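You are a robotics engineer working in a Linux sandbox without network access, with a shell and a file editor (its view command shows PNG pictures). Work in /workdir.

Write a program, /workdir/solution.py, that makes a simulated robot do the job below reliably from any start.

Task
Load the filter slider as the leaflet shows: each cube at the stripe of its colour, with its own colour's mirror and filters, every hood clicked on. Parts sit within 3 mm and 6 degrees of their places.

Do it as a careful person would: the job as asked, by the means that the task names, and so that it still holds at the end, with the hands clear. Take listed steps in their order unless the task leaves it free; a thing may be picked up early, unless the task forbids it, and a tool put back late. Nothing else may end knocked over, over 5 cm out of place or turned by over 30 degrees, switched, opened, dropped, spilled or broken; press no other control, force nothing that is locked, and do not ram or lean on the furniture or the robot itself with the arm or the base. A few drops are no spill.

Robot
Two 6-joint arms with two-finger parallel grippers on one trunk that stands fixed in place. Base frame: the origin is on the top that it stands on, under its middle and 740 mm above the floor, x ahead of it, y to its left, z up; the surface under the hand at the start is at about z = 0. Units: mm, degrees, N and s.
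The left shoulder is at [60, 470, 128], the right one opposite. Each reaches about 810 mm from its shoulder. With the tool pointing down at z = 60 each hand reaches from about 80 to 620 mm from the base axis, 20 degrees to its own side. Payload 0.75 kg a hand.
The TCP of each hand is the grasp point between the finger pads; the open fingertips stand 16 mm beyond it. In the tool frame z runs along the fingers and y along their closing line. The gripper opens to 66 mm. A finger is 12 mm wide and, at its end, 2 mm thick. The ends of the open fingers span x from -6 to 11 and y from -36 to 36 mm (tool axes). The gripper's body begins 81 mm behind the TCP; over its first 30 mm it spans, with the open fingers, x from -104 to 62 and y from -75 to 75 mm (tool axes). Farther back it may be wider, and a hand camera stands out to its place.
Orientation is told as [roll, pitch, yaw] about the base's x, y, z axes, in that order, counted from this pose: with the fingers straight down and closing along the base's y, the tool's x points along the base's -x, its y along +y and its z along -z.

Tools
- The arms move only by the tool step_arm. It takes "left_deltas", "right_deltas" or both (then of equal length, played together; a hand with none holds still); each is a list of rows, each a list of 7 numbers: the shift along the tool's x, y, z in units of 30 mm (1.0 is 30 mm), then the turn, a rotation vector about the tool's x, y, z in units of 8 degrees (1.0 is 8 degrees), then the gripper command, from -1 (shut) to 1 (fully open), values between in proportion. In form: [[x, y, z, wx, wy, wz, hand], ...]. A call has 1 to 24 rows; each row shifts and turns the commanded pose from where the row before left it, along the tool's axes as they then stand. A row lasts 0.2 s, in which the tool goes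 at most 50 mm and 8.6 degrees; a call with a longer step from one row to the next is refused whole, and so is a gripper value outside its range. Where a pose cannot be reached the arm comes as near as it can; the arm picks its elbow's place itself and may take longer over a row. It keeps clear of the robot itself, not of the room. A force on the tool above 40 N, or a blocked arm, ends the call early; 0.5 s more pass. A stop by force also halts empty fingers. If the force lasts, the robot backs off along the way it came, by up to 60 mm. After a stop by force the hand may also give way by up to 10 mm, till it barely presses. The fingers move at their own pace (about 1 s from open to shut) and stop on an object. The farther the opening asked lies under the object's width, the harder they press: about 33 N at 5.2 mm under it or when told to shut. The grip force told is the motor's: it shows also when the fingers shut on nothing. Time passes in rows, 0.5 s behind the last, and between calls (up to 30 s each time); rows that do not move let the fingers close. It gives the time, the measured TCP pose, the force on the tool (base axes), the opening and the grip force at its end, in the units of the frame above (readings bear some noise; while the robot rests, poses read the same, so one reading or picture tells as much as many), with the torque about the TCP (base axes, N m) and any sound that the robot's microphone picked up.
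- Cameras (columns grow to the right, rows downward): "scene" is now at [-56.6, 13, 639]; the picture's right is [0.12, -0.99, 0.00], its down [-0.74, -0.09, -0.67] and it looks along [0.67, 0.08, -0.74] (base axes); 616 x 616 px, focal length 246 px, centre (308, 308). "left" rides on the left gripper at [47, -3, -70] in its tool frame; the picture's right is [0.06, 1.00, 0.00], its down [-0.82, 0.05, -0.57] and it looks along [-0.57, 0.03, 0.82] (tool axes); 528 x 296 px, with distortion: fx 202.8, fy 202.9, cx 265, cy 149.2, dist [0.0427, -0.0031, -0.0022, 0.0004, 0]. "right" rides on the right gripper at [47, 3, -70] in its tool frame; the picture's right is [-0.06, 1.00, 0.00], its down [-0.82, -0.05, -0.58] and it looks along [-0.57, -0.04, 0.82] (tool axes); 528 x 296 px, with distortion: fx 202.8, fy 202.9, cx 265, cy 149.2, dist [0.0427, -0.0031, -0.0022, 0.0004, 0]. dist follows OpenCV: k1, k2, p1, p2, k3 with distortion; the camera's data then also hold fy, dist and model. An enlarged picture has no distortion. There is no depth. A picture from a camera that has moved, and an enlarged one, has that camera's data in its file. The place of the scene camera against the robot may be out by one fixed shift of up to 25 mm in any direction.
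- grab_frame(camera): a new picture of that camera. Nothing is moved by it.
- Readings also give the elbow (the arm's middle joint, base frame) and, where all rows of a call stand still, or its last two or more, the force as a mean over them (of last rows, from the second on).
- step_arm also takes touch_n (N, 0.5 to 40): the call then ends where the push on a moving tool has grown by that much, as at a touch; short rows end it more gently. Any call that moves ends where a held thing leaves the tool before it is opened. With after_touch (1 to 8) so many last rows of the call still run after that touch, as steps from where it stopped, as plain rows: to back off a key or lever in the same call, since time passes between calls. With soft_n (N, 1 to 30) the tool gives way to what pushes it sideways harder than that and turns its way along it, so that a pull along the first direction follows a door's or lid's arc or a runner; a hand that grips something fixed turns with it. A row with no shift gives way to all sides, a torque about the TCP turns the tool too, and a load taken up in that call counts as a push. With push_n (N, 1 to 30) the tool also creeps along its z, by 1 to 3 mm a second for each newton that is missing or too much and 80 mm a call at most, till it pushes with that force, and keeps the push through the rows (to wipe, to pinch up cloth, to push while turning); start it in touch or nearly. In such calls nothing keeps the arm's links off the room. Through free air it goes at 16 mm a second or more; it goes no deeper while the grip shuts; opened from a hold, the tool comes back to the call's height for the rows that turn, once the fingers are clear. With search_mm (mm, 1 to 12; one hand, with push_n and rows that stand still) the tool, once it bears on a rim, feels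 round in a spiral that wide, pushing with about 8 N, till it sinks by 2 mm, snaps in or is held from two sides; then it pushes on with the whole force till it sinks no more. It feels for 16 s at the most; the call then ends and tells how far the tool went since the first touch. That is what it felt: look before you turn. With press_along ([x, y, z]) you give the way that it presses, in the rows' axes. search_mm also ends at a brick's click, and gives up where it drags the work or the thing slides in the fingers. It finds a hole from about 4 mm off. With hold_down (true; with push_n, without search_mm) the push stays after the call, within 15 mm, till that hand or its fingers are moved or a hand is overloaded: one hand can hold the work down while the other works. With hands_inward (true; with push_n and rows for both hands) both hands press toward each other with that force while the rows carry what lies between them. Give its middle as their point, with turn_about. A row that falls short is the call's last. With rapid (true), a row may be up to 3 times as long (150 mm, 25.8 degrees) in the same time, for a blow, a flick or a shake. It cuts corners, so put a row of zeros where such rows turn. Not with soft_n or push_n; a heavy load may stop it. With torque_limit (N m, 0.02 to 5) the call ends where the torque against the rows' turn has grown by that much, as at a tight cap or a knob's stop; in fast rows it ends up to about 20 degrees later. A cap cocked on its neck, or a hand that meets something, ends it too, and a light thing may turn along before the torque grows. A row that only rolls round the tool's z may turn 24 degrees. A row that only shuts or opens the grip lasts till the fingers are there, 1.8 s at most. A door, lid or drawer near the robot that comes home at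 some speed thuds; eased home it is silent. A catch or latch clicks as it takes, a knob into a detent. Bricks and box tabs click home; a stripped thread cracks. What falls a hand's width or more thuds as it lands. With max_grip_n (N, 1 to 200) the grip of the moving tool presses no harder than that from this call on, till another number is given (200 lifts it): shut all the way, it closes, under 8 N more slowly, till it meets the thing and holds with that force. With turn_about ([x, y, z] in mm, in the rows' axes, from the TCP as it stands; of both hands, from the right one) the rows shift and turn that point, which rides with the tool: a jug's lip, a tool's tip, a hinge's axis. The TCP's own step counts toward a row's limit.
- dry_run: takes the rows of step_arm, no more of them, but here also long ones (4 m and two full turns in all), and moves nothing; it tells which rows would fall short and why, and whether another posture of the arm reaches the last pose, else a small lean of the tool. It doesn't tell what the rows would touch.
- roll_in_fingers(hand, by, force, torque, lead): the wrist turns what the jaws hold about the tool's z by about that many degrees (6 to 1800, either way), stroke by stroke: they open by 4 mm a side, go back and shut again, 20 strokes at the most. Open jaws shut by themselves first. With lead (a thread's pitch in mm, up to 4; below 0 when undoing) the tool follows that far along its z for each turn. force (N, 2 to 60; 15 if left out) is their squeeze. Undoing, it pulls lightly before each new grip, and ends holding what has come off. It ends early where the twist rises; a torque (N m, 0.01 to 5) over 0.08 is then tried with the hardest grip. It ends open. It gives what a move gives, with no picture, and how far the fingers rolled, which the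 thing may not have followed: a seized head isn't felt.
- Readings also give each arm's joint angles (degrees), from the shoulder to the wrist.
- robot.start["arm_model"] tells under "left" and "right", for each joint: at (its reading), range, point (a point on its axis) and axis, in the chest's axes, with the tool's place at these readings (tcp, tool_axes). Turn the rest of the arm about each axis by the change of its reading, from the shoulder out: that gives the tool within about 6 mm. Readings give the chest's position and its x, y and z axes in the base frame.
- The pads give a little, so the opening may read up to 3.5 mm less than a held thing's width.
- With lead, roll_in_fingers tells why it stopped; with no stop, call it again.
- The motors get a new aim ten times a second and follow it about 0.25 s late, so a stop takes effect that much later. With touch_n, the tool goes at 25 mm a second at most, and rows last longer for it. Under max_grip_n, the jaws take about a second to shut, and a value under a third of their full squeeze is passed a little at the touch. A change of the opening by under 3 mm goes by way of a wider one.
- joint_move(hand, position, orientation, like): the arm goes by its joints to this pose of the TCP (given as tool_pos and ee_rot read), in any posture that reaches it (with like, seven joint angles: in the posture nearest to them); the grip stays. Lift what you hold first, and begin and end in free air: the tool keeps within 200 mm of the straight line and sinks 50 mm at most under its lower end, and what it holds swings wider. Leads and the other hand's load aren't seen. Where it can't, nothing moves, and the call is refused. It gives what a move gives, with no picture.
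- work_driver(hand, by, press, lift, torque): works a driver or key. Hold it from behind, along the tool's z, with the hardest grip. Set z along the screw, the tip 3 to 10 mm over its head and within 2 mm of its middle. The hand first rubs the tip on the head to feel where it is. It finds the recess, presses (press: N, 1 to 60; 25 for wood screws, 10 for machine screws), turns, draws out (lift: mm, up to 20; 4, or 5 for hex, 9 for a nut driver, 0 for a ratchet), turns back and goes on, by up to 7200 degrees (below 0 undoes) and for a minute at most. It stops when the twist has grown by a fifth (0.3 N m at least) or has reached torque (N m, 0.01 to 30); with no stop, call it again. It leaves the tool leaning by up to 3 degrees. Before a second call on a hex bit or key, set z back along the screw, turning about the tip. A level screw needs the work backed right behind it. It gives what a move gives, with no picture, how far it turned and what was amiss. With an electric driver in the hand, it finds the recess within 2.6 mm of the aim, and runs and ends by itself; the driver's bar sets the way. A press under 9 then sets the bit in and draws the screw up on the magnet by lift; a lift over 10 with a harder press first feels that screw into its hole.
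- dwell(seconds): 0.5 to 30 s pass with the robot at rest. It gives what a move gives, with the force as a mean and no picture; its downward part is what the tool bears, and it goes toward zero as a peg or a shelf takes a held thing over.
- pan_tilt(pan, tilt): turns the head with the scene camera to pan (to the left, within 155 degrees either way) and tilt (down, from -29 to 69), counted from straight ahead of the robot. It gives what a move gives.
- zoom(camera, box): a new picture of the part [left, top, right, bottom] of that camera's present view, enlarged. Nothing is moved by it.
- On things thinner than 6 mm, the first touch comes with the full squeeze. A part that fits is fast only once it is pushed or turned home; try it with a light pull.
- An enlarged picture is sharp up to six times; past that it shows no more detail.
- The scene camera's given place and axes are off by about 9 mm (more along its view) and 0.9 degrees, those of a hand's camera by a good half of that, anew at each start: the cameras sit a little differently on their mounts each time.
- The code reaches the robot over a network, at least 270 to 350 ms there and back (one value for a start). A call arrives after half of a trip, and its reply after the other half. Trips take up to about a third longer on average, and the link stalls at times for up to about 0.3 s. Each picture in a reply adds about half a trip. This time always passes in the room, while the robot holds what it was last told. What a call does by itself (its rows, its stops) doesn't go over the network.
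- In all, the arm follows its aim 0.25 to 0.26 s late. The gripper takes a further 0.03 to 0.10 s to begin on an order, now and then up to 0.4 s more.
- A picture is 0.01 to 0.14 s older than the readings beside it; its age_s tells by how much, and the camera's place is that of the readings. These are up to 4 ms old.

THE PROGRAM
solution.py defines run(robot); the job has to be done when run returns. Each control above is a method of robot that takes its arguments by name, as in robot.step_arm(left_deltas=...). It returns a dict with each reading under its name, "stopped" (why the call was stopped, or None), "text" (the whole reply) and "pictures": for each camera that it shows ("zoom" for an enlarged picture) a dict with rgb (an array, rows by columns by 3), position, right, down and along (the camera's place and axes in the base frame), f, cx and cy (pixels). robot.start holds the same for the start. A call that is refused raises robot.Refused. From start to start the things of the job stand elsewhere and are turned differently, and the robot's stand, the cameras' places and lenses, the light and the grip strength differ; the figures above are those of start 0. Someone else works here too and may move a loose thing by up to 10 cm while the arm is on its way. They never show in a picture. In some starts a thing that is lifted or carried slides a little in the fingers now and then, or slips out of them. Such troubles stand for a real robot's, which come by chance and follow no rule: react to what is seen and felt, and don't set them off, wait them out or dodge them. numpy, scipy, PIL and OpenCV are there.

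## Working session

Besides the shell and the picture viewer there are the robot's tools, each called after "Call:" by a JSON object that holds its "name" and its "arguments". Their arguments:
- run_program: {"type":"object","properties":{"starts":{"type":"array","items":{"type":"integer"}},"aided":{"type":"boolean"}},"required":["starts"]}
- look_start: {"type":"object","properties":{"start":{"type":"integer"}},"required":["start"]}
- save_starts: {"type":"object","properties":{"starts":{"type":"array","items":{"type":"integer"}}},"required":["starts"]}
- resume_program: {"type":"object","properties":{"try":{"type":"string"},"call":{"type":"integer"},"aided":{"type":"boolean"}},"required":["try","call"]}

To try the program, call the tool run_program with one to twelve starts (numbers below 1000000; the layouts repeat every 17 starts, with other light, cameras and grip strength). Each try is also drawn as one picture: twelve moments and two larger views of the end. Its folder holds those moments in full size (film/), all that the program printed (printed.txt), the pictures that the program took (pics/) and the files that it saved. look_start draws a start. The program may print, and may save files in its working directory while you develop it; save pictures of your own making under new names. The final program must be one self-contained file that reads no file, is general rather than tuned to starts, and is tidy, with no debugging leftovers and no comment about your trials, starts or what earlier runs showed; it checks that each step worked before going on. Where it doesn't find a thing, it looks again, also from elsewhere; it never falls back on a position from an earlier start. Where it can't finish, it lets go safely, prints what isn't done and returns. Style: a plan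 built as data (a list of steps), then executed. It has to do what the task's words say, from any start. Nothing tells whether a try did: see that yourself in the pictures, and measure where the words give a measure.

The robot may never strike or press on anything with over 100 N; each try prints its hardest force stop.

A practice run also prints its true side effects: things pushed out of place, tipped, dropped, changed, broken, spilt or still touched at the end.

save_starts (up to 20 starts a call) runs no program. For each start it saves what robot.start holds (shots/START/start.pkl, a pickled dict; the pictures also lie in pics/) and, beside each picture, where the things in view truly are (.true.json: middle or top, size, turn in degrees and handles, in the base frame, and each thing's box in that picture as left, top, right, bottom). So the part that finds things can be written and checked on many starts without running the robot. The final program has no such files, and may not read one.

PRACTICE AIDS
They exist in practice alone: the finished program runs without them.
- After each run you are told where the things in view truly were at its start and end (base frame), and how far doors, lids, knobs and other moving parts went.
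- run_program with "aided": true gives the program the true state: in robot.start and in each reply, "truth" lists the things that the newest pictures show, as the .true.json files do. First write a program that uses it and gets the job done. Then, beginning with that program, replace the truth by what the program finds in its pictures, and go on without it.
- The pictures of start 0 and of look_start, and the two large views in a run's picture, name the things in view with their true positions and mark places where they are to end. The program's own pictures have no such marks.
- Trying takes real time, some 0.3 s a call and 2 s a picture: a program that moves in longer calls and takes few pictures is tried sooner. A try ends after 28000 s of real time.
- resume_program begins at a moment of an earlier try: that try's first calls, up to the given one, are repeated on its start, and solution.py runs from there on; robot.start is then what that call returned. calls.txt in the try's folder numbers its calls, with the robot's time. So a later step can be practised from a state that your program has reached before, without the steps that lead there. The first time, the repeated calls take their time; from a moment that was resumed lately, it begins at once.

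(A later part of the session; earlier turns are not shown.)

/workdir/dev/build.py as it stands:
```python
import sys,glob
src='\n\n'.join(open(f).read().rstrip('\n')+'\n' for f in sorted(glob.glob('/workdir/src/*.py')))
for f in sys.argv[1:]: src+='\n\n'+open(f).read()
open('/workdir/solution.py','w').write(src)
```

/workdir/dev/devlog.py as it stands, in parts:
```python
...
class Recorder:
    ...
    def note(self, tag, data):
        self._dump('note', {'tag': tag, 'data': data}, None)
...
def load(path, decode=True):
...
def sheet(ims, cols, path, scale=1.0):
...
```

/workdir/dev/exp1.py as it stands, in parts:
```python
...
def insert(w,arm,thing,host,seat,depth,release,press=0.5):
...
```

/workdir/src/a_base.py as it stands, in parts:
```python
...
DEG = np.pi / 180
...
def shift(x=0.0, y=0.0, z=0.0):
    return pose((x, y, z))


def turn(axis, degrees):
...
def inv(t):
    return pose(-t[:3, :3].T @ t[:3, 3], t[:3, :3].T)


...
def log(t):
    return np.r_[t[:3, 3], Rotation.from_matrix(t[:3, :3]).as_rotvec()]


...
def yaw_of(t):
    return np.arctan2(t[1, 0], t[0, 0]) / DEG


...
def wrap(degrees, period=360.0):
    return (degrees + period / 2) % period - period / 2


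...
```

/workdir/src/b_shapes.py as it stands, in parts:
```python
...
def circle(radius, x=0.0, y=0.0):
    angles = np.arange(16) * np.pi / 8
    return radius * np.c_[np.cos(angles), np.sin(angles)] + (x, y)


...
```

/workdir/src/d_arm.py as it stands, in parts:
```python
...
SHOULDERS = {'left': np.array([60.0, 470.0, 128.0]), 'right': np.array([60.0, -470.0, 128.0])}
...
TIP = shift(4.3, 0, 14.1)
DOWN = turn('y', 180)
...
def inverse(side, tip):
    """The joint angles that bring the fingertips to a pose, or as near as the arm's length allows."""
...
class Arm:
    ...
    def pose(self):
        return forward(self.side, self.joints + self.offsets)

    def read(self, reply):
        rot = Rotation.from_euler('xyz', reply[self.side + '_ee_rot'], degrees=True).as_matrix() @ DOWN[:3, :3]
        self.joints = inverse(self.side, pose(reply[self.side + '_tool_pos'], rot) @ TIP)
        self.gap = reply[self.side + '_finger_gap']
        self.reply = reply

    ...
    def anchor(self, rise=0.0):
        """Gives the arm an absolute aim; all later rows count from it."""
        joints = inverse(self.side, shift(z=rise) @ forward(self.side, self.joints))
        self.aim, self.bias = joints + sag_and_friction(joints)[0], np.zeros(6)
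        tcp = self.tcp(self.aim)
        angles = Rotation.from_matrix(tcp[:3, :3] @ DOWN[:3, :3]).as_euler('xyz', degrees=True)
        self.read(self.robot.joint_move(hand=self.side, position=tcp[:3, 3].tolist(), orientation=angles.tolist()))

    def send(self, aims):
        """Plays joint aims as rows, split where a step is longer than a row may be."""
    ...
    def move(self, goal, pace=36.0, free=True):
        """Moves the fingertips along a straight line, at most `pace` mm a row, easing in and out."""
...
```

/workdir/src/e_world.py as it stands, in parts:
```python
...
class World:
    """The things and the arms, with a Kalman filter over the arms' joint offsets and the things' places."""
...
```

View /workdir/tmp/a.png

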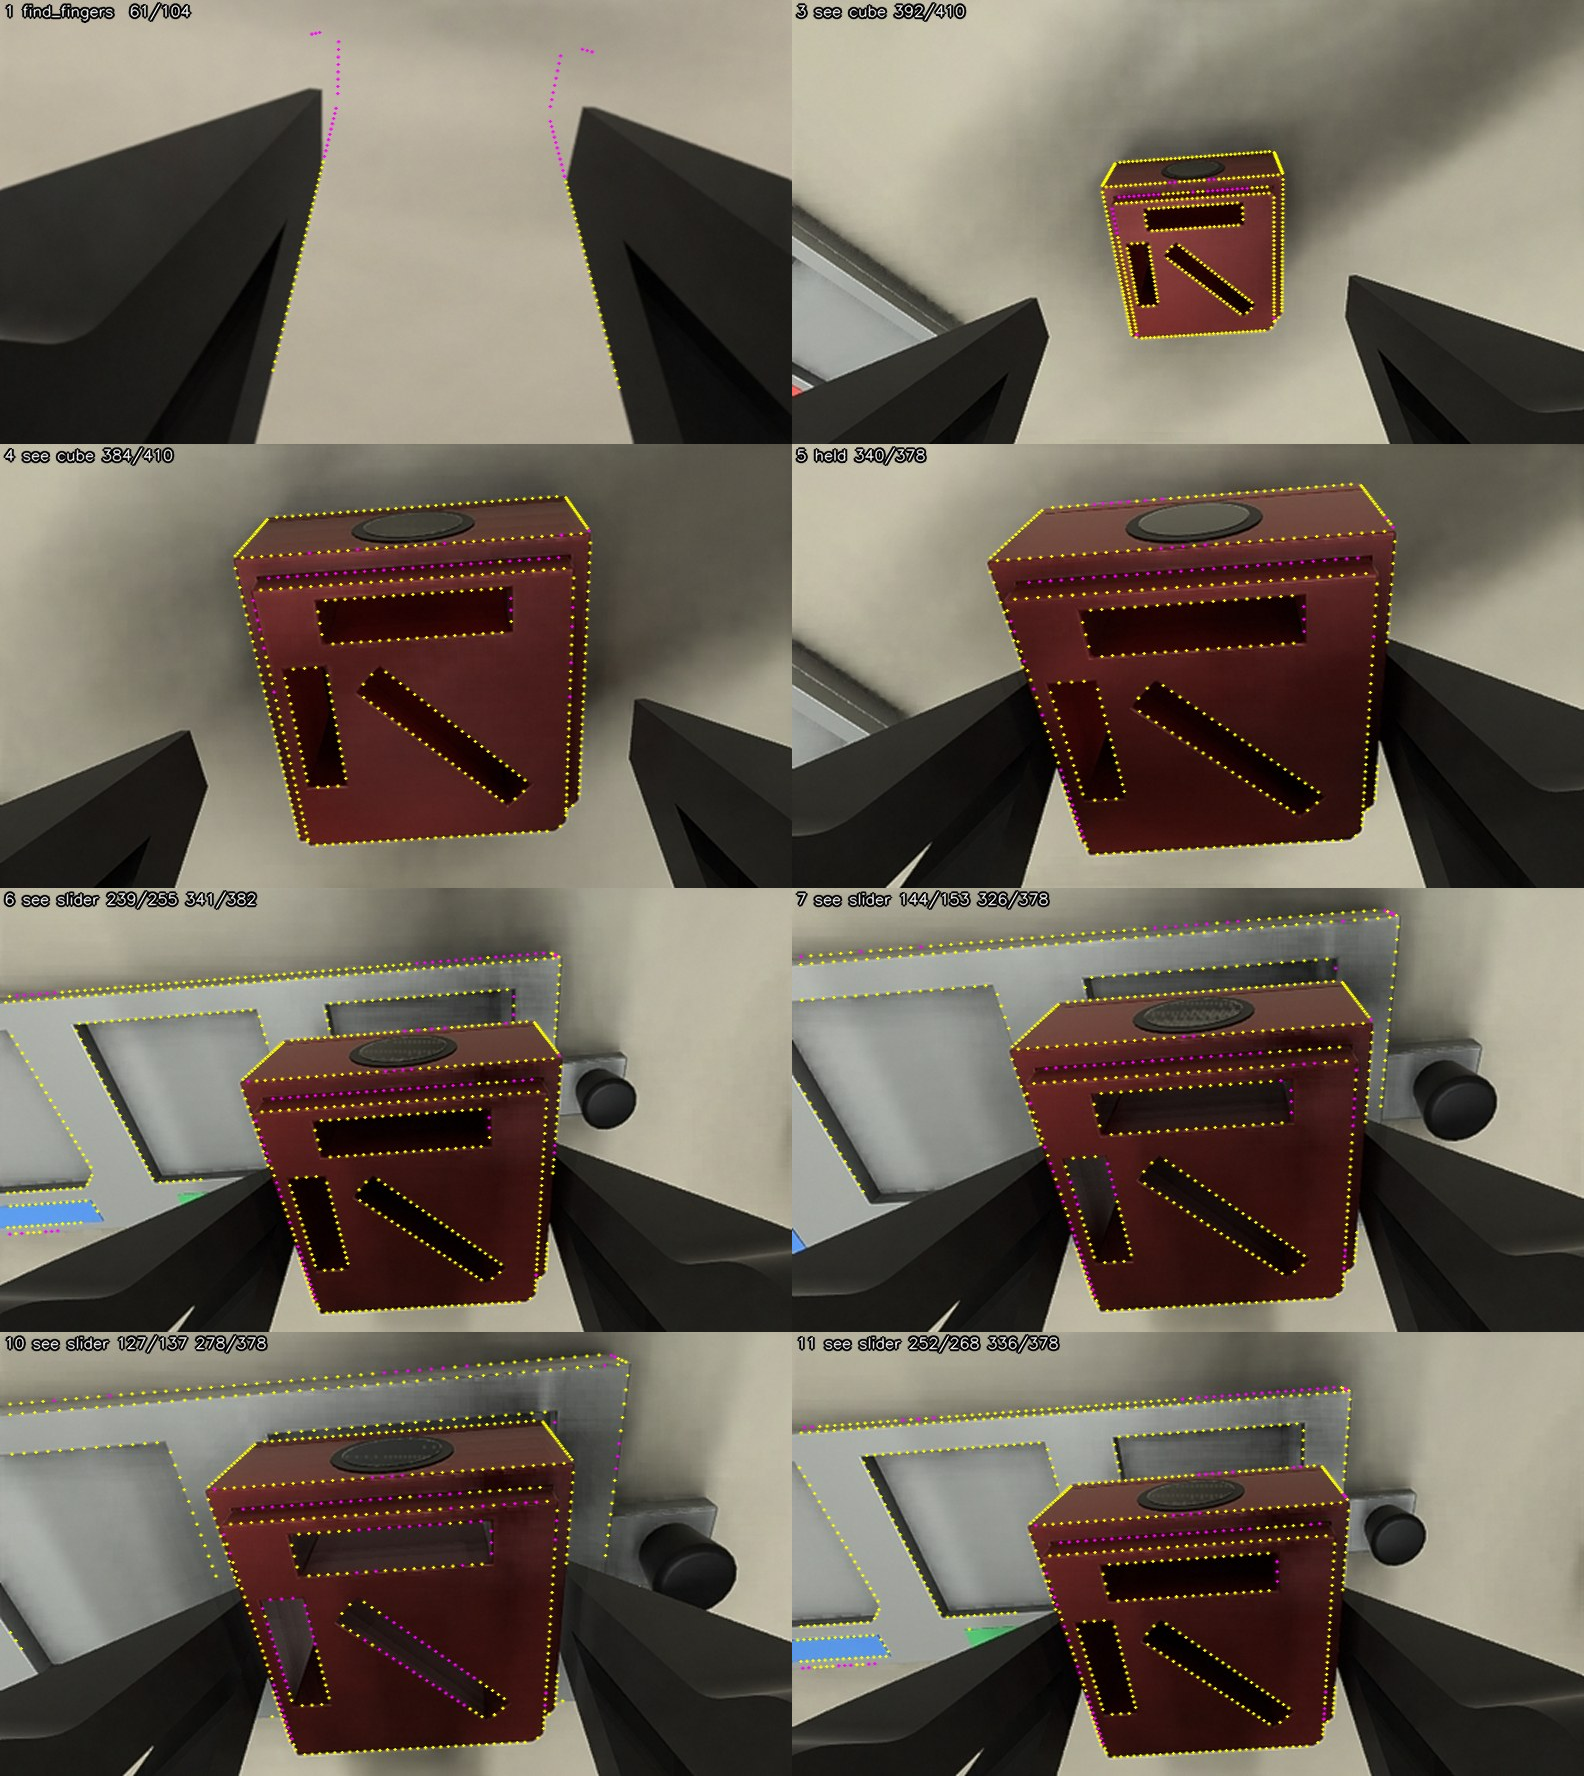

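```bash
cd /workdir; cat > tmp/an1.py <<'E'
import sys,glob
for f in sorted(glob.glob('/workdir/src/*.py')): exec(open(f).read())
sys.path.insert(0,'dev'); import devlog
np.set_printoptions(precision=2,suppress=True,linewidth=200)
def tw(T): e=log(T); return np.r_[e[:3],e[3:]/DEG]
def rd(r,s): return pose(r[s+'_tool_pos'],Rotation.from_euler('xyz',r[s+'_ee_rot'],degrees=True).as_matrix()@DOWN[:3,:3])@TIP
if __name__=='__main__':
  L=devlog.load(sys.argv[1],False); st=L[0][2]
  told=lambda p:pose(p['position'],np.column_stack([p['right'],p['down'],p['along']]))
  M={s:inv(rd(st,s))@told(st['pictures'][s]) for s in SHOULDERS}; last=st; pa=None; pq=None
  t0,t1=float(sys.argv[2]),float(sys.argv[3])
  for n,k,r in L[1:]:
    if isinstance(r,dict) and 'left_tool_pos' in r: last=r
    if n=='zoom' and t0<last['time']<t1:
        s=k['camera']; T=told(r['pictures']['zoom'])@inv(M[s]); print('   pic - read',inverse(s,T)-inverse(s,rd(last,s)),tw(inv(rd(last,s))@T))
    if n=='note' and k['tag']=='send':
        d=k['data']; a=d['aims'][-1]
        if pa is not None and t0<last['time']<t1: print('%.1f'%last['time'],len(d['aims']),'daim',a-pa,'dq',d['after']-pq,'lag',a-d['after'])
        pa=a; pq=d['after']
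E
python tmp/an1.py runs/007_start2/log.pkl 50 119
```

```text
50.8 2 daim [ 0.31  1.6   2.23 -0.99 -3.73  0.74] dq [ 0.16  1.9   1.74 -0.34 -3.31  0.32] lag [ 0.13 -0.61  0.17 -0.42 -0.45  0.09]
   pic - read [-0.16 -0.    0.04  0.01 -0.09 -0.14] [ 0.26 -1.31  0.19  0.01 -0.05  0.02]
53.1 4 daim [ 0.13  0.51  1.53 -0.38 -2.35  0.43] dq [ 0.14  0.41  1.66 -0.47 -2.39  0.46] lag [ 0.12 -0.51  0.04 -0.33 -0.42  0.06]
54.2 1 daim [ 0.    0.   -0.    0.37 -0.11  0.  ] dq [ 0.04  0.11  0.06 -0.   -0.16  0.05] lag [ 0.08 -0.62 -0.01  0.04 -0.36  0.02]
   pic - read [-0.15 -0.06  0.06  0.06 -0.09 -0.14] [ 0.25 -1.06 -0.13 -0.04 -0.09  0.03]
56.0 1 daim [-0.15 -1.5  -0.77  0.32  0.5  -0.88] dq [-0.02  0.01 -0.37  0.34  0.33 -0.55] lag [-0.06 -2.13 -0.42  0.03 -0.19 -0.31]
57.1 1 daim [ 0.    0.    0.   -0.66  0.16  0.97] dq [ 0.03 -0.03 -0.13 -0.54  0.13  0.72] lag [-0.09 -2.1  -0.29 -0.09 -0.16 -0.06]
58.1 1 daim [ 0.    0.    0.    0.41  0.23 -0.77] dq [-0.02 -0.06  0.06  0.34 -0.03 -0.74] lag [-0.07 -2.04 -0.35 -0.02  0.1  -0.09]
59.2 1 daim [ 0.    0.    0.   -0.48  0.21  1.01] dq [-0.01 -0.01 -0.01 -0.03  0.12  0.39] lag [-0.06 -2.03 -0.34 -0.47  0.18  0.52]
60.2 1 daim [ 0.    0.    0.   -0.12  0.1   0.05] dq [ 0.02  0.02 -0.07 -0.57  0.13  0.81] lag [-0.08 -2.06 -0.27 -0.03  0.16 -0.24]
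61.3 1 daim [ 0.    0.    0.    0.7   0.07 -1.27] dq [-0.02 -0.11  0.09  0.71  0.17 -1.27] lag [-0.05 -1.95 -0.36 -0.04  0.05 -0.24]
62.3 1 daim [-0.43  1.46  0.81  0.   -0.78  0.8 ] dq [-0.3   0.    0.61 -0.   -0.6   0.42] lag [-0.19 -0.49 -0.16 -0.04 -0.12  0.15]
63.3 1 daim [ 0.    0.    0.    0.4  -0.48 -0.98] dq [-0.01  0.04  0.37  0.11 -0.81 -0.53] lag [-0.18 -0.54 -0.54  0.25  0.21 -0.3 ]
64.4 1 daim [ 0.39 -1.51 -0.96  0.19  0.61  0.71] dq [ 0.09  0.03 -1.02  0.22  1.05  0.39] lag [ 0.12 -2.08 -0.47  0.23 -0.24  0.02]
65.5 1 daim [ 0.    0.    0.   -0.4   0.19 -0.7 ] dq [ 0.05 -0.05 -0.01  0.03 -0.04 -0.66] lag [ 0.07 -2.03 -0.46 -0.2  -0.   -0.02]
   pic - read [-0.09 -0.03 -0.01 -0.02  0.   -0.09] [ 0.15 -0.82 -0.31  0.03 -0.03 -0.01]
67.3 1 daim [-0.09  1.47  0.87 -0.09  0.    1.06] dq [ 0.03 -0.06  0.69 -0.15 -0.14  0.89] lag [-0.05 -0.5  -0.29 -0.14  0.14  0.15]
68.3 1 daim [ 0.    0.    0.   -0.12 -1.03 -0.74] dq [-0.01  0.12 -0.09 -0.15 -0.28 -0.15] lag [-0.04 -0.62 -0.2  -0.11 -0.6  -0.44]
69.3 1 daim [ 0.    0.    0.    0.36 -0.23 -0.07] dq [ 0.02  0.11 -0.06  0.06 -0.24 -0.39] lag [-0.06 -0.73 -0.14  0.2  -0.59 -0.12]
70.3 1 daim [ 0.   -1.48 -0.84  0.    0.68  0.86] dq [-0.03 -0.07 -0.25  0.33  0.    0.55] lag [-0.03 -2.14 -0.72 -0.13  0.09  0.2 ]
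71.4 1 daim [ 0.    0.    0.   -0.61  0.45 -0.78] dq [ 0.03 -0.03 -0.13 -0.47  0.23 -0.3 ] lag [-0.06 -2.11 -0.6  -0.27  0.32 -0.28]
72.5 1 daim [0.   0.   0.   0.39 0.42 0.66] dq [-0.01 -0.05 -0.19  0.25  0.51 -0.11] lag [-0.05 -2.06 -0.41 -0.12  0.23  0.48]
73.5 1 daim [ 0.    1.39  0.87 -0.4   0.    0.17] dq [-0.   -0.02  0.29 -0.42  0.05  0.75] lag [-0.05 -0.65  0.16 -0.1   0.18 -0.1 ]
74.6 1 daim [ 0.   -0.    0.    0.58 -0.65 -1.08] dq [-0.02  0.1  -0.01  0.5   0.03 -1.29] lag [-0.04 -0.74  0.17 -0.02 -0.5   0.12]
75.6 1 daim [ 0.    0.    0.   -0.48 -0.32  1.26] dq [-0.03  0.01  0.28 -0.19 -0.75  1.05] lag [-0.   -0.76 -0.11 -0.31 -0.07  0.33]
77.9 7 daim [ 0.04  0.66  0.43 -0.02 -0.95 -0.84] dq [ 0.02  0.12  0.25 -0.29 -0.55 -0.06] lag [ 0.02 -0.22  0.07 -0.04 -0.47 -0.45]
   pic - read [-0.11  0.01 -0.08 -0.03  0.02 -0.13] [-0.03 -1.11 -0.23  0.04 -0.03 -0.03]
80.5 5 daim [-0.11 -3.12 -2.83  0.51  4.29 -0.23] dq [-0.   -1.16 -1.8   0.25  3.32 -0.36] lag [-0.09 -2.18 -0.96  0.22  0.49 -0.32]
82.3 5 daim [  0.    -3.7  -10.95   0.01  14.62  -0.03] dq [  0.02  -3.91 -10.58   0.07  14.49  -0.2 ] lag [-0.11 -1.97 -1.33  0.16  0.62 -0.14]
83.6 2 daim [-0.39  1.5  -0.29  0.06  0.03  0.75] dq [-0.27 -0.06 -0.5   0.06  0.38  0.51] lag [-0.23 -0.41 -1.12  0.17  0.28  0.1 ]
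85.2 4 daim [  0.56   2.66   9.83   0.01 -12.05  -0.85] dq [  0.29   2.97   8.34   0.   -11.1   -0.59] lag [ 0.04 -0.71  0.37  0.18 -0.67 -0.16]
   pic - read [-0.11  0.04  0.03  0.04 -0.25 -0.14] [-0.51 -0.95  0.5   0.01 -0.19 -0.03]
87.8 2 daim [ 0.13  1.45  2.7  -0.61 -3.95  1.13] dq [ 0.07  1.35  2.87 -0.25 -4.17  0.84] lag [ 0.1  -0.62  0.19 -0.18 -0.45  0.13]
   pic - read [-0.05 -0.01  0.03 -0.04 -0.02 -0.04] [ 0.23 -0.54  0.12  0.04  0.01 -0.  ]
90.2 4 daim [ 0.08  0.76  1.07 -0.18 -1.9  -0.63] dq [ 0.16  0.57  1.47 -0.3  -2.21  0.11] lag [ 0.02 -0.42 -0.21 -0.06 -0.14 -0.61]
91.3 1 daim [ 0.    0.   -0.   -0.06 -0.19 -0.06] dq [-0.01  0.16 -0.04  0.04  0.08 -0.43] lag [ 0.04 -0.59 -0.17 -0.17 -0.42 -0.25]
92.3 1 daim [ 0.   -1.42 -0.87  0.   -0.09  0.8 ] dq [ 0.03 -0.04 -0.26 -0.06 -0.22  0.46] lag [ 0.01 -1.97 -0.78 -0.11 -0.28  0.1 ]
93.4 1 daim [ 0.    0.    0.   -0.08  0.77 -0.6 ] dq [-0.    0.02 -0.13  0.    0.1  -0.41] lag [ 0.01 -1.99 -0.65 -0.19  0.39 -0.1 ]
94.4 1 daim [ 0.   -0.    0.   -0.07  0.41  0.88] dq [-0.03 -0.02 -0.05  0.02  0.4   0.46] lag [ 0.04 -1.97 -0.6  -0.28  0.4   0.33]
95.4 1 daim [ 0.    0.    0.    0.    0.1  -0.71] dq [ 0.03 -0.09  0.09 -0.09  0.29 -0.25] lag [ 0.01 -1.88 -0.68 -0.2   0.2  -0.13]
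96.5 1 daim [ 0.   -0.    0.    0.   -0.72  0.67] dq [-0.01  0.06 -0.25  0.06  0.01  0.37] lag [ 0.02 -1.93 -0.44 -0.26 -0.52  0.17]
97.5 1 daim [ 0.    1.47  0.85  0.   -0.15 -0.84] dq [-0.03  0.11  0.25 -0.24 -0.33 -0.34] lag [ 0.05 -0.58  0.16 -0.02 -0.35 -0.33]
98.6 1 daim [ 0.    0.    0.    0.56 -0.04 -0.  ] dq [ 0.05 -0.01  0.16  0.54 -0.12 -0.24] lag [ 0.   -0.57 -0.   -0.   -0.27 -0.09]
99.6 1 daim [ 0.    0.    0.   -0.69 -0.16  0.9 ] dq [-0.03  0.01  0.05 -0.18 -0.2   0.44] lag [ 0.03 -0.58 -0.05 -0.52 -0.22  0.37]
100.7 1 daim [ 0.    0.    0.   -0.15  0.   -0.67] dq [ 0.    0.08 -0.11 -0.21 -0.03 -0.33] lag [ 0.03 -0.66  0.06 -0.45 -0.19  0.02]
   pic - read [-0.13 -0.06  0.07  0.02 -0.1  -0.1 ] [ 0.24 -1.   -0.15  0.01 -0.09  0.03]
102.4 1 daim [-0.13 -1.52 -0.71  0.66  0.64 -0.15] dq [-0.01  0.05 -0.05  0.22  0.37 -0.1 ] lag [-0.09 -2.22 -0.6  -0.02  0.08 -0.04]
103.5 1 daim [-0.45 -0.16 -0.1   0.08  0.05  0.  ] dq [-0.34 -0.11  0.03  0.03 -0.02 -0.15] lag [-0.2  -2.27 -0.73  0.03  0.15  0.12]
104.5 1 daim [ 0.    0.    0.    0.54 -0.59 -0.26] dq [-0.02 -0.   -0.25  0.43 -0.05 -0.27] lag [-0.18 -2.27 -0.48  0.15 -0.39  0.13]
105.6 1 daim [0.   0.   0.   0.16 0.71 0.  ] dq [-0.03 -0.01 -0.04  0.28  0.23  0.07] lag [-0.15 -2.26 -0.44  0.02  0.09  0.06]
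106.6 1 daim [ 0.    0.    0.   -0.36  0.1  -0.14] dq [-0.05 -0.05  0.01  0.03 -0.06 -0.16] lag [-0.1  -2.2  -0.45 -0.37  0.25  0.09]
107.6 1 daim [ 0.   -0.    0.    0.    0.17 -0.07] dq [ 0.04 -0.12  0.13 -0.1  -0.03  0.17] lag [-0.13 -2.08 -0.59 -0.27  0.45 -0.16]
   pic - read [-0.15  0.06 -0.14  0.06  0.04 -0.21] [-0.21 -1.15 -0.12 -0.04 -0.05 -0.04]
109.4 1 daim [0.36 1.5  0.67 0.01 0.04 0.45] dq [ 0.05  0.06  0.06 -0.15  0.36  0.  ] lag [ 0.18 -0.64  0.02 -0.11  0.14  0.28]
110.5 1 daim [ 0.    0.    0.    0.41 -0.9  -0.59] dq [ 0.16 -0.06  0.37  0.08 -0.6  -0.16] lag [ 0.02 -0.58 -0.35  0.22 -0.16 -0.14]
111.5 1 daim [ 0.   -0.    0.   -0.63 -0.38  0.93] dq [ 0.02  0.06 -0.08 -0.15 -0.21  0.57] lag [ 0.   -0.64 -0.26 -0.26 -0.33  0.22]
112.6 1 daim [ 0.    0.    0.   -0.22 -0.07 -0.69] dq [ 0.01  0.03  0.04 -0.24 -0.03 -0.3 ] lag [-0.01 -0.67 -0.3  -0.24 -0.37 -0.17]
113.7 1 daim [ 0.    0.    0.    0.   -0.11  0.72] dq [-0.04 -0.01  0.   -0.12 -0.32  0.51] lag [ 0.03 -0.65 -0.3  -0.12 -0.15  0.04]
114.7 1 daim [ 0.    0.    0.    0.5   0.66 -0.95] dq [ 0.01  0.03  0.03  0.43  0.35 -1.05] lag [ 0.02 -0.68 -0.33 -0.05  0.15  0.14]
115.7 1 daim [ 0.    0.    0.   -0.55 -0.63  1.2 ] dq [-0.    0.02 -0.01 -0.15 -0.24  0.85] lag [ 0.02 -0.7  -0.33 -0.46 -0.24  0.49]
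118.0 7 daim [-0.    0.78  0.36 -0.1  -0.74 -0.74] dq [ 0.01  0.13  0.13 -0.36 -0.57 -0.35] lag [ 0.01 -0.05 -0.1  -0.2  -0.41  0.1 ]
   pic - read [-0.13 -0.    0.03  0.05 -0.12 -0.19] [ 0.01 -0.98  0.14 -0.02 -0.1  -0.05]
```

```bash
cd /workdir; cat > tmp/an2.py <<'E'
exec(open('tmp/an1.py').read().split("if __name__")[0])
told=lambda p:pose(p['position'],np.column_stack([p['right'],p['down'],p['along']]))
for f in ('runs/007_start2/log.pkl','runs/007_start3/log.pkl'):
  L=devlog.load(f,False); st=L[0][2]; last=st; D={s:[(rd(st,s),told(st['pictures'][s]))] for s in SHOULDERS}
  for n,k,r in L[1:]:
    if isinstance(r,dict) and 'left_tool_pos' in r: last=r
    if n=='zoom': s=k['camera']; D[s].append((rd(last,s),told(r['pictures']['zoom'])))
  for s in D:
    py=None
    for T,C in D[s]:
        if py is None or abs(wrap(yaw_of(T)-py))>10: print(s,'%.0f'%yaw_of(T),T[:3,3].round(0),(inv(T)@C)[:3,3]); py=yaw_of(T)
E
python tmp/an2.py
cat > dev/exp2.py <<'E'
def run(robot):
    robot=_dl.Recorder(robot); w=World(robot); a=w.arms['right']
    a.anchor(max(0,280-a.pose[2,3])); a.move(shift(300,-470,270)@DOWN); a.move(shift(200,-40,130)@turn('z',40)@DOWN)
    base=a.aim.copy()
    def rec(tag): robot.note('id',(tag,a.aim-base,a.joints-base,a.reply['time'],a.reply['right_joint angles']))
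    for i in range(8): a.read(robot.dwell(seconds=0.5)); rec('dwell')
    for i in range(12): a.send([a.aim]); rec('zero')
    for j in (5,4,2,1,0):
        u=np.eye(6)[j]; d=.12 if j in (1,2) else .08
        for sg in (1,-1):
            for i in range(16): a.send([a.aim+sg*d*u]); rec('ramp%d'%j)
    amp=np.array([.4,1.,.7,.6,.7,.8]); rng=np.random.default_rng(1)
    for n in (6,12,22):
        for i in range(6):
            a.send([base+rng.uniform(-1.5,1.5,6)]); 
            a.send([base+amp*(-1)**(k//(1 if n<20 else 2))*(1-k/n) for k in range(n)]+[base]); rec('dither%d'%n)
E
python dev/build.py dev/hooks.py dev/exp2.py
```

```text
left 180 [357. 208. 198.] [ 42.94  -3.19 -83.97]
left 98 [183. 318. 108.] [ 42.73  -2.54 -83.51]
left -45 [176.  -3. 115.] [ 43.3   -2.75 -83.7 ]
left 94 [239. 264. 110.] [ 42.34  -2.57 -83.89]
right -180 [337. -90. 198.] [ 42.48   3.15 -84.21]
right -35 [ 143. -165.   92.] [ 43.37   2.01 -84.15]
right -89 [189.  -8.  69.] [ 43.23   2.22 -83.7 ]
left 180 [362. 199. 198.] [ 42.92  -3.05 -83.84]
right -180 [ 319. -141.  236.] [ 42.41   3.09 -84.06]
right -62 [219.  25.  75.] [ 43.07   2.42 -83.32]
```

Call:
{"name": "run_program", "arguments": {"starts": [2]}}

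```text
start 2: the program ran to its end; ended at 288 s after 219 calls; force stops 0; side effects: none; picture: runs/008_start2/film.png
truly, at the start (base frame, mm): filter slider middle [252.0, 0.0, 13.0], turned -178.0 degrees; filter cube middle [229.0, -263.0, 18.0], turned 156.0 degrees; mirror middle [185.0, 298.0, 27.0], turned -82.0 degrees; narrow filter middle [241.0, 246.0, 27.0], turned -82.0 degrees; wide filter middle [233.0, 305.0, 27.0], turned -82.0 degrees; filter cube middle [214.0, -427.0, 18.0], turned -68.0 degrees; mirror middle [289.0, 252.0, 27.0], turned -82.0 degrees; narrow filter middle [177.0, 358.0, 27.0], turned -82.0 degrees; wide filter middle [272.0, 371.0, 27.0], turned -82.0 degrees; filter cube middle [126.0, -153.0, 18.0], turned -125.0 degrees; mirror middle [224.0, 364.0, 27.0], turned -82.0 degrees; narrow filter middle [280.0, 312.0, 27.0], turned -82.0 degrees; wide filter middle [194.0, 239.0, 27.0], turned -82.0 degrees; light hood middle [281.0, -172.0, 19.0], turned 4.0 degrees; light hood middle [351.0, -274.0, 19.0], turned -125.0 degrees; light hood middle [495.0, -340.0, 19.0], turned -88.0 degrees
truly, at the end (base frame, mm): filter slider middle [252.0, 0.0, 13.0], turned -178.0 degrees; filter cube middle [229.0, -263.0, 18.0], turned 156.0 degrees; mirror middle [185.0, 298.0, 27.0], turned -82.0 degrees; narrow filter middle [241.0, 246.0, 27.0], turned -82.0 degrees; wide filter middle [233.0, 305.0, 27.0], turned -82.0 degrees; filter cube middle [214.0, -427.0, 18.0], turned -68.0 degrees; mirror middle [289.0, 252.0, 27.0], turned -82.0 degrees; narrow filter middle [177.0, 358.0, 27.0], turned -82.0 degrees; wide filter middle [272.0, 371.0, 27.0], turned -82.0 degrees; filter cube middle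 [126.0, -153.0, 18.0], turned -125.0 degrees; mirror middle [224.0, 364.0, 27.0], turned -82.0 degrees; narrow filter middle [280.0, 312.0, 27.0], turned -82.0 degrees; wide filter middle [194.0, 239.0, 27.0], turned -82.0 degrees; light hood middle [281.0, -172.0, 19.0], turned 4.0 degrees; light hood middle [351.0, -274.0, 19.0], turned -125.0 degrees; optics holder middle [233.0, 305.0, 9.0], turned -82.0 degrees
```

```bash
cd /workdir; cat > tmp/an3.py <<'E'
import sys; sys.path.insert(0,'dev'); import devlog,numpy as np
import matplotlib; matplotlib.use('Agg'); import matplotlib.pyplot as plt
np.set_printoptions(precision=2,suppress=True,linewidth=200)
D=[k['data'] for n,k,r in devlog.load(sys.argv[1],False) if n=='note' and k['tag']=='id']
A=np.array([d[1] for d in D]); Q=np.array([d[2] for d in D]); J=np.array([d[4] for d in D])[:,[0,1,3,4,5,6]]
fig,ax=plt.subplots(6,1,figsize=(15,13))
for j in range(6):
    ax[j].plot(A[:,j]-A[0,j]+Q[0,j],'k-',lw=.7); ax[j].plot(Q[:,j],'r.-'); ax[j].plot(J[:,j]-J[0,j]+Q[0,j],'b.',ms=3); ax[j].grid()
plt.tight_layout(); plt.savefig('tmp/a.png',dpi=90)
E
python tmp/an3.py runs/008_start2/log.pkl
```

```text
Traceback (most recent call last):
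  File "/workdir/tmp/an3.py", line 2, in <module>
    import matplotlib; matplotlib.use('Agg'); import matplotlib.pyplot as plt
    ^^^^^^^^^^^^^^^^^
ModuleNotFoundError: No module named 'matplotlib'
```

View /workdir/tmp/a.png

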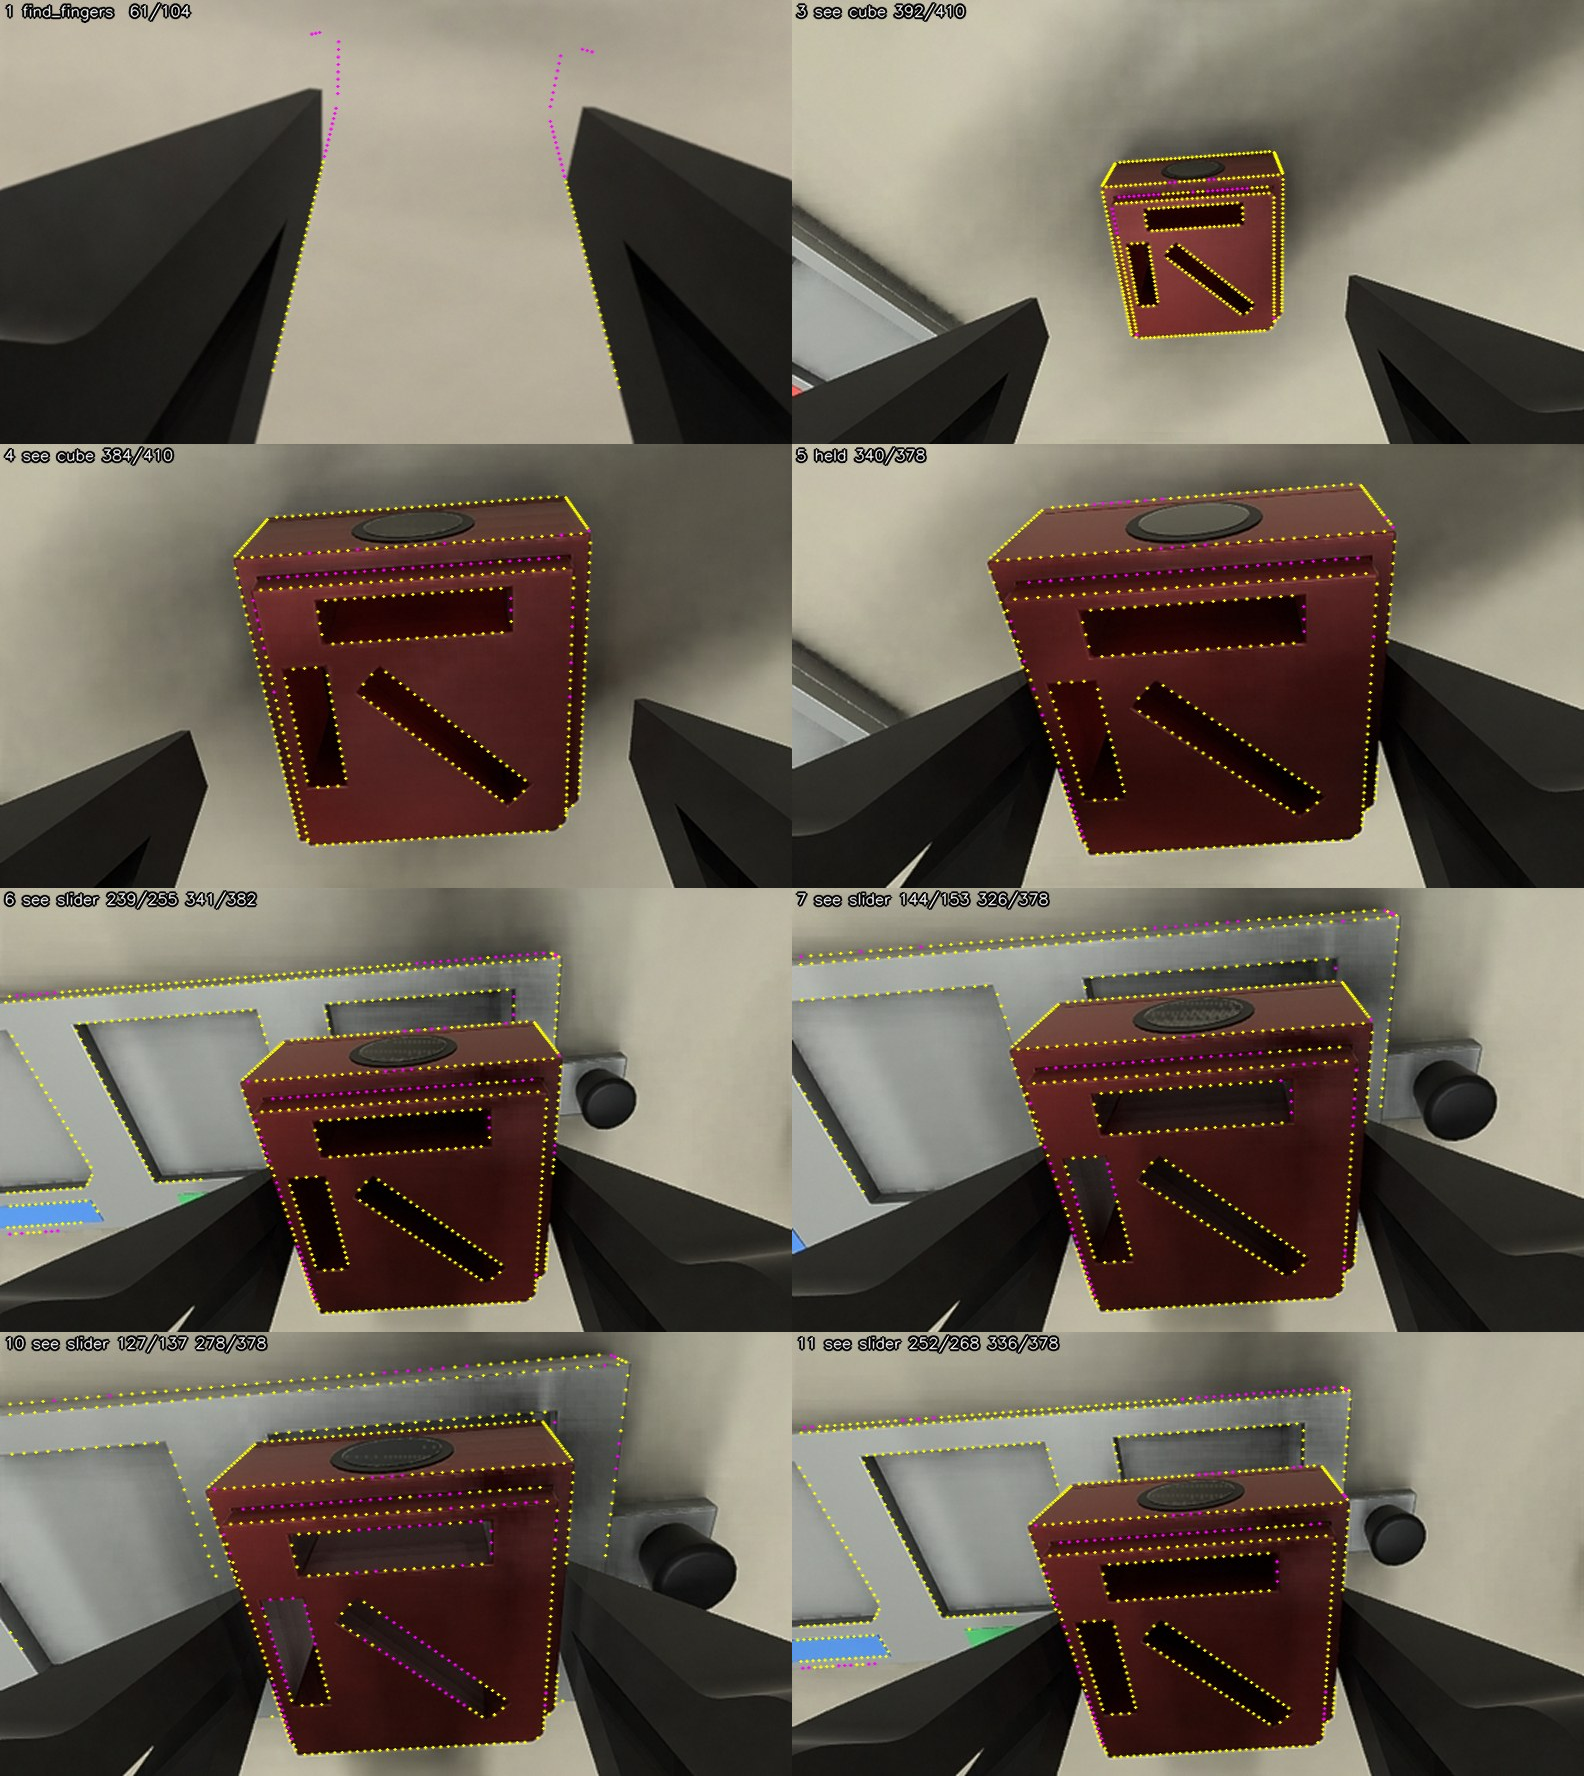

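```bash
cd /workdir; cat >> dev/devlog.py <<'E'
def plot(panels, path, w=1300, h=170):
    """panels: list of (title, [(xs, ys, colour, line?)])"""
    ims = []
    for title, series in panels:
        im = np.full((h, w, 3), 255, np.uint8)
        X = np.concatenate([s[0] for s in series]); Y = np.concatenate([s[1] for s in series])
        fx = lambda x: 45 + (np.asarray(x) - X.min()) / max(np.ptp(X), 1e-9) * (w - 55)
        fy = lambda y: h - 8 - (np.asarray(y) - Y.min()) / max(np.ptp(Y), 1e-9) * (h - 16)
        st = min((s for s in (.05, .1, .2, .5, 1, 2, 5, 10, 20, 50, 100) if np.ptp(Y) / s < 7), default=200)
        for y in np.arange(np.ceil(Y.min() / st) * st, Y.max(), st):
            cv2.line(im, (45, int(fy(y))), (w, int(fy(y))), (220,) * 3); cv2.putText(im, '%g' % round(y, 2), (2, int(fy(y)) + 4), 0, .4, (0, 0, 0))
        for xs, ys, c, line in series:
            P = np.rint(np.c_[fx(xs), fy(ys)]).astype(np.int32)
            if line: cv2.polylines(im, [P], False, c, 1, cv2.LINE_AA)
            for p in P: cv2.circle(im, tuple(p), 1 if line else 2, c, -1)
        cv2.putText(im, title, (50, 14), 0, .5, (0, 0, 0)); im[-1] = 0; ims.append(im)
    sheet(ims, 1, path)
E
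cat > tmp/an3.py <<'E'
import sys; sys.path.insert(0,'dev'); import devlog,numpy as np
np.set_printoptions(precision=2,suppress=True,linewidth=200)
D=[k['data'] for n,k,r in devlog.load(sys.argv[1],False) if n=='note' and k['tag']=='id']
A=np.array([d[1] for d in D]); Q=np.array([d[2] for d in D]); J=np.array([d[4] for d in D])[:,[0,1,3,4,5,6]]; x=np.arange(len(A))
devlog.plot([(str(j),[(x,A[:,j]-A[0,j]+Q[0,j],(0,0,0),1),(x,Q[:,j],(255,0,0),1),(x,J[:,j]-J[0,j]+Q[0,j],(0,0,255),0)]) for j in range(6)],'tmp/a.png')
E
python tmp/an3.py runs/008_start2/log.pkl
```

```text
(no output)
```

View /workdir/tmp/a.png

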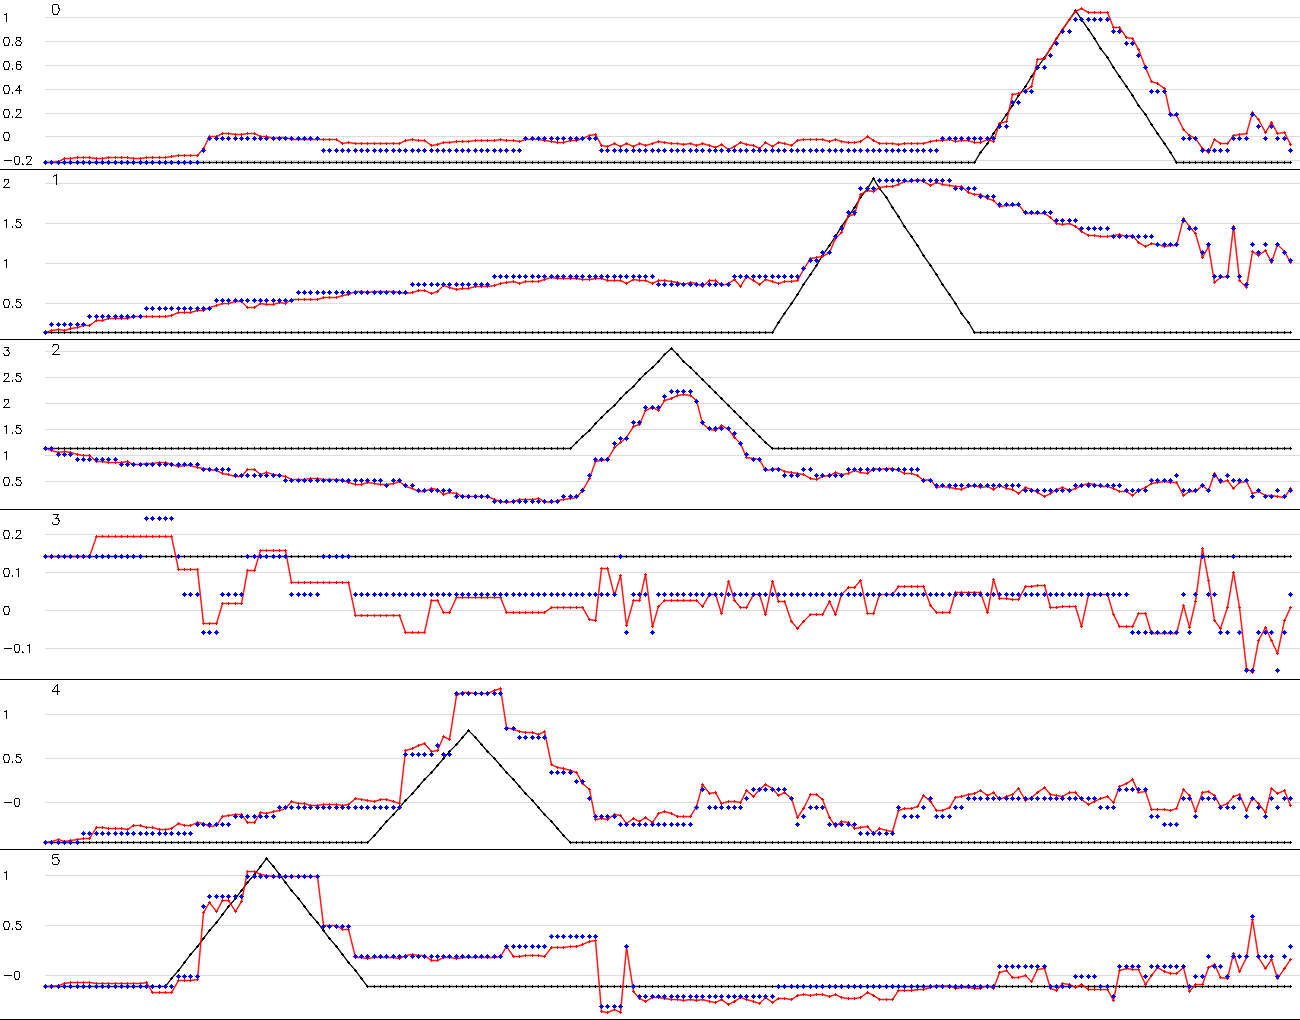

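```bash
cd /workdir; sed -n 76,125p runs/007_start2/printed.txt | cut -c1-150; python -c "
import sys; sys.path.insert(0,'dev'); import devlog,cv2,glob
fs=sorted(glob.glob('runs/007_start2/ov/*.jpg'))
ims=[cv2.imread(f)[...,::-1] for f in fs]
devlog.sheet([ims[i-1] for i in (22,23,24,25,26,29)],2,'tmp/a.png')
"
```

```text
mirror
    22 see blue mirror 488/599 117/165
  over t 181.7 gap 21.7 F [1.6, -0.2, 4.5] [-0.11 -1.11 -0.44 -0.09 -0.5   0.04]
    23 see blue mirror 70/107 113/162
  seen vs map [-0.66  0.    0.42 -0.23  0.71  1.12] offsets [ 0.77 -0.21  0.31 -0.36 -0.8  -1.69]
  near t 186.0 gap 21.7 F [2.0, -0.2, -6.8] [-0.81  0.96 -1.36 -0.04  0.24  0.25]
  down t 187.7 gap 21.7 F [0.6, -1.1, 4.3] [-0.51 -0.32 -0.09  0.07 -0.15 -0.17]
  down2 t 187.7 gap 21.7 F [0.6, -1.1, 4.3] [-0.51 -0.32 -0.09  0.07 -0.15 -0.17]
  shut t 189.7 gap 3.9 F [1.2, 0.0, 2.5] [ 0.16 -0.41  1.3   0.17  0.15 -0.68]
  lifted t 192.7 gap 3.9 F [0.9, 0.1, -6.3] 
24 held 92/119 [ 0.12 -0.26  0.42  0.23 -1.74 -0.4 ]
    25 see cube 92/92 189/274 101/135
  over t 206.8 gap 3.9 F [0.6, -0.2, 2.8] [-0.22 -1.26 -1.19 -0.09 -0.08 -0.24]
    26 see cube 51/61 160/215 104/136
   held change [ 0.2   0.01  0.04 -0.13 -1.41  0.27]
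  hover t 209.2 gap 3.9 F [4.5, -13.8, 2.0] [-0.49 -0.39  2.33  0.14 -0.1   0.32]
  settled True t 213.6 gap 3.9 F [-0.8, 2.2, -4.3] [ 0.2   0.18  0.43 -0.06 -0.09  0.04]
    27 see cube 33/51 134/199 114/130
   held change [ 0.31  0.01 -0.27 -0.06 -0.25 -0.14]
  hover t 213.6 gap 3.9 F [-0.8, 2.2, -4.3] [-0.2   0.61 -1.5  -0.37  0.04 -0.24]
  settled True t 215.3 gap 3.9 F [-0.5, 2.4, -6.3] [ 0.4  -0.27 -1.1  -0.3  -0.    0.43]
    28 see cube 30/49 149/196 99/126
   held change [-0.   -0.05 -0.14 -0.1   0.03 -0.02]
  hover t 215.3 gap 3.9 F [-0.5, 2.4, -6.3] [ 0.14  0.19 -0.8   0.16  0.68  0.78]
  settled True t 217.3 gap 3.9 F [0.2, -1.5, -4.0] [-0.1   0.28  0.36  0.19  0.83 -0.34]
  entered t 219.7 gap 3.9 F [-2.3, 11.9, 7.7] [-5.07  0.5   9.52  0.62  1.31  0.13]
    29 see cube 30/40 117/167 110/123
   held change [-0.29 -0.16 -0.05 -0.33  0.67  0.19]
  entered t 219.7 gap 3.9 F [-2.3, 11.9, 7.7] [-6.23  0.58 10.55  0.63  2.13  0.1 ]
BLOCKED
    30 see cube 92/112 226/282 93/124
  over t 228.5 gap 3.9 F [0.5, -2.2, 4.5] [0.06 0.24 0.49 0.21 0.36 0.16]
    31 see cube 40/60 162/218 95/123
   held change [-0.08  0.04  0.49 -0.07  0.21  0.25]
  hover t 231.1 gap 3.9 F [-0.1, -0.2, 6.6] [-0.1  -0.06  0.65  0.08 -0.39 -0.04]
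  settled True t 231.1 gap 3.9 F [-0.1, -0.2, 6.6] [-0.1  -0.06  0.65  0.08 -0.39 -0.04]
    32 see cube 33/51 146/201 111/135
   held change [ 0.31  0.04 -0.19  0.25 -0.64 -0.35]
  hover t 231.1 gap 3.9 F [-0.1, -0.2, 6.6] [-0.32  0.65  0.32  0.22 -0.7  -0.38]
  settled False t 242.5 gap 3.9 F [3.9, -14.9, -0.3] [-0.06 -0.74 -2.33 -0.34 -0.86  0.44]
    33 see cube 39/48 144/197 109/136
   held change [-0.07  0.3  -0.39  0.42  0.24 -0.41]
  hover t 242.5 gap 3.9 F [3.9, -14.9, -0.3] [-0.5  -0.31 -1.19  0.52 -0.78 -0.24]
  settled True t 246.3 gap 3.9 F [1.3, -5.5, -0.8] [ 0.13 -0.04  0.53  0.26 -0.25 -0.06]
  entered t 248.7 gap 3.9 F [0.0, 1.7, 6.4] [-0.77  1.02  2.63  0.29  0.14  0.02]
    34 see cube 23/43 140/184 90/110
   held change [ 0.72 -0.11 -0.51 -0.14 -1.04  0.28]
  entered t 248.7 gap 3.9 F [0.0, 1.7, 6.4] [ 0.19  0.87  0.02  0.06 -0.25  0.21]
  down t 252.9 gap 3.9 F [0.1, 5.2, 11.3] [-0.74  0.28  3.97  0.28  0.31  0.51]
  open t 254.7 gap 10.9 F [0.7, -1.4, 3.8] [-2.42  2.95  1.31  0.5   0.8   0.18]
```

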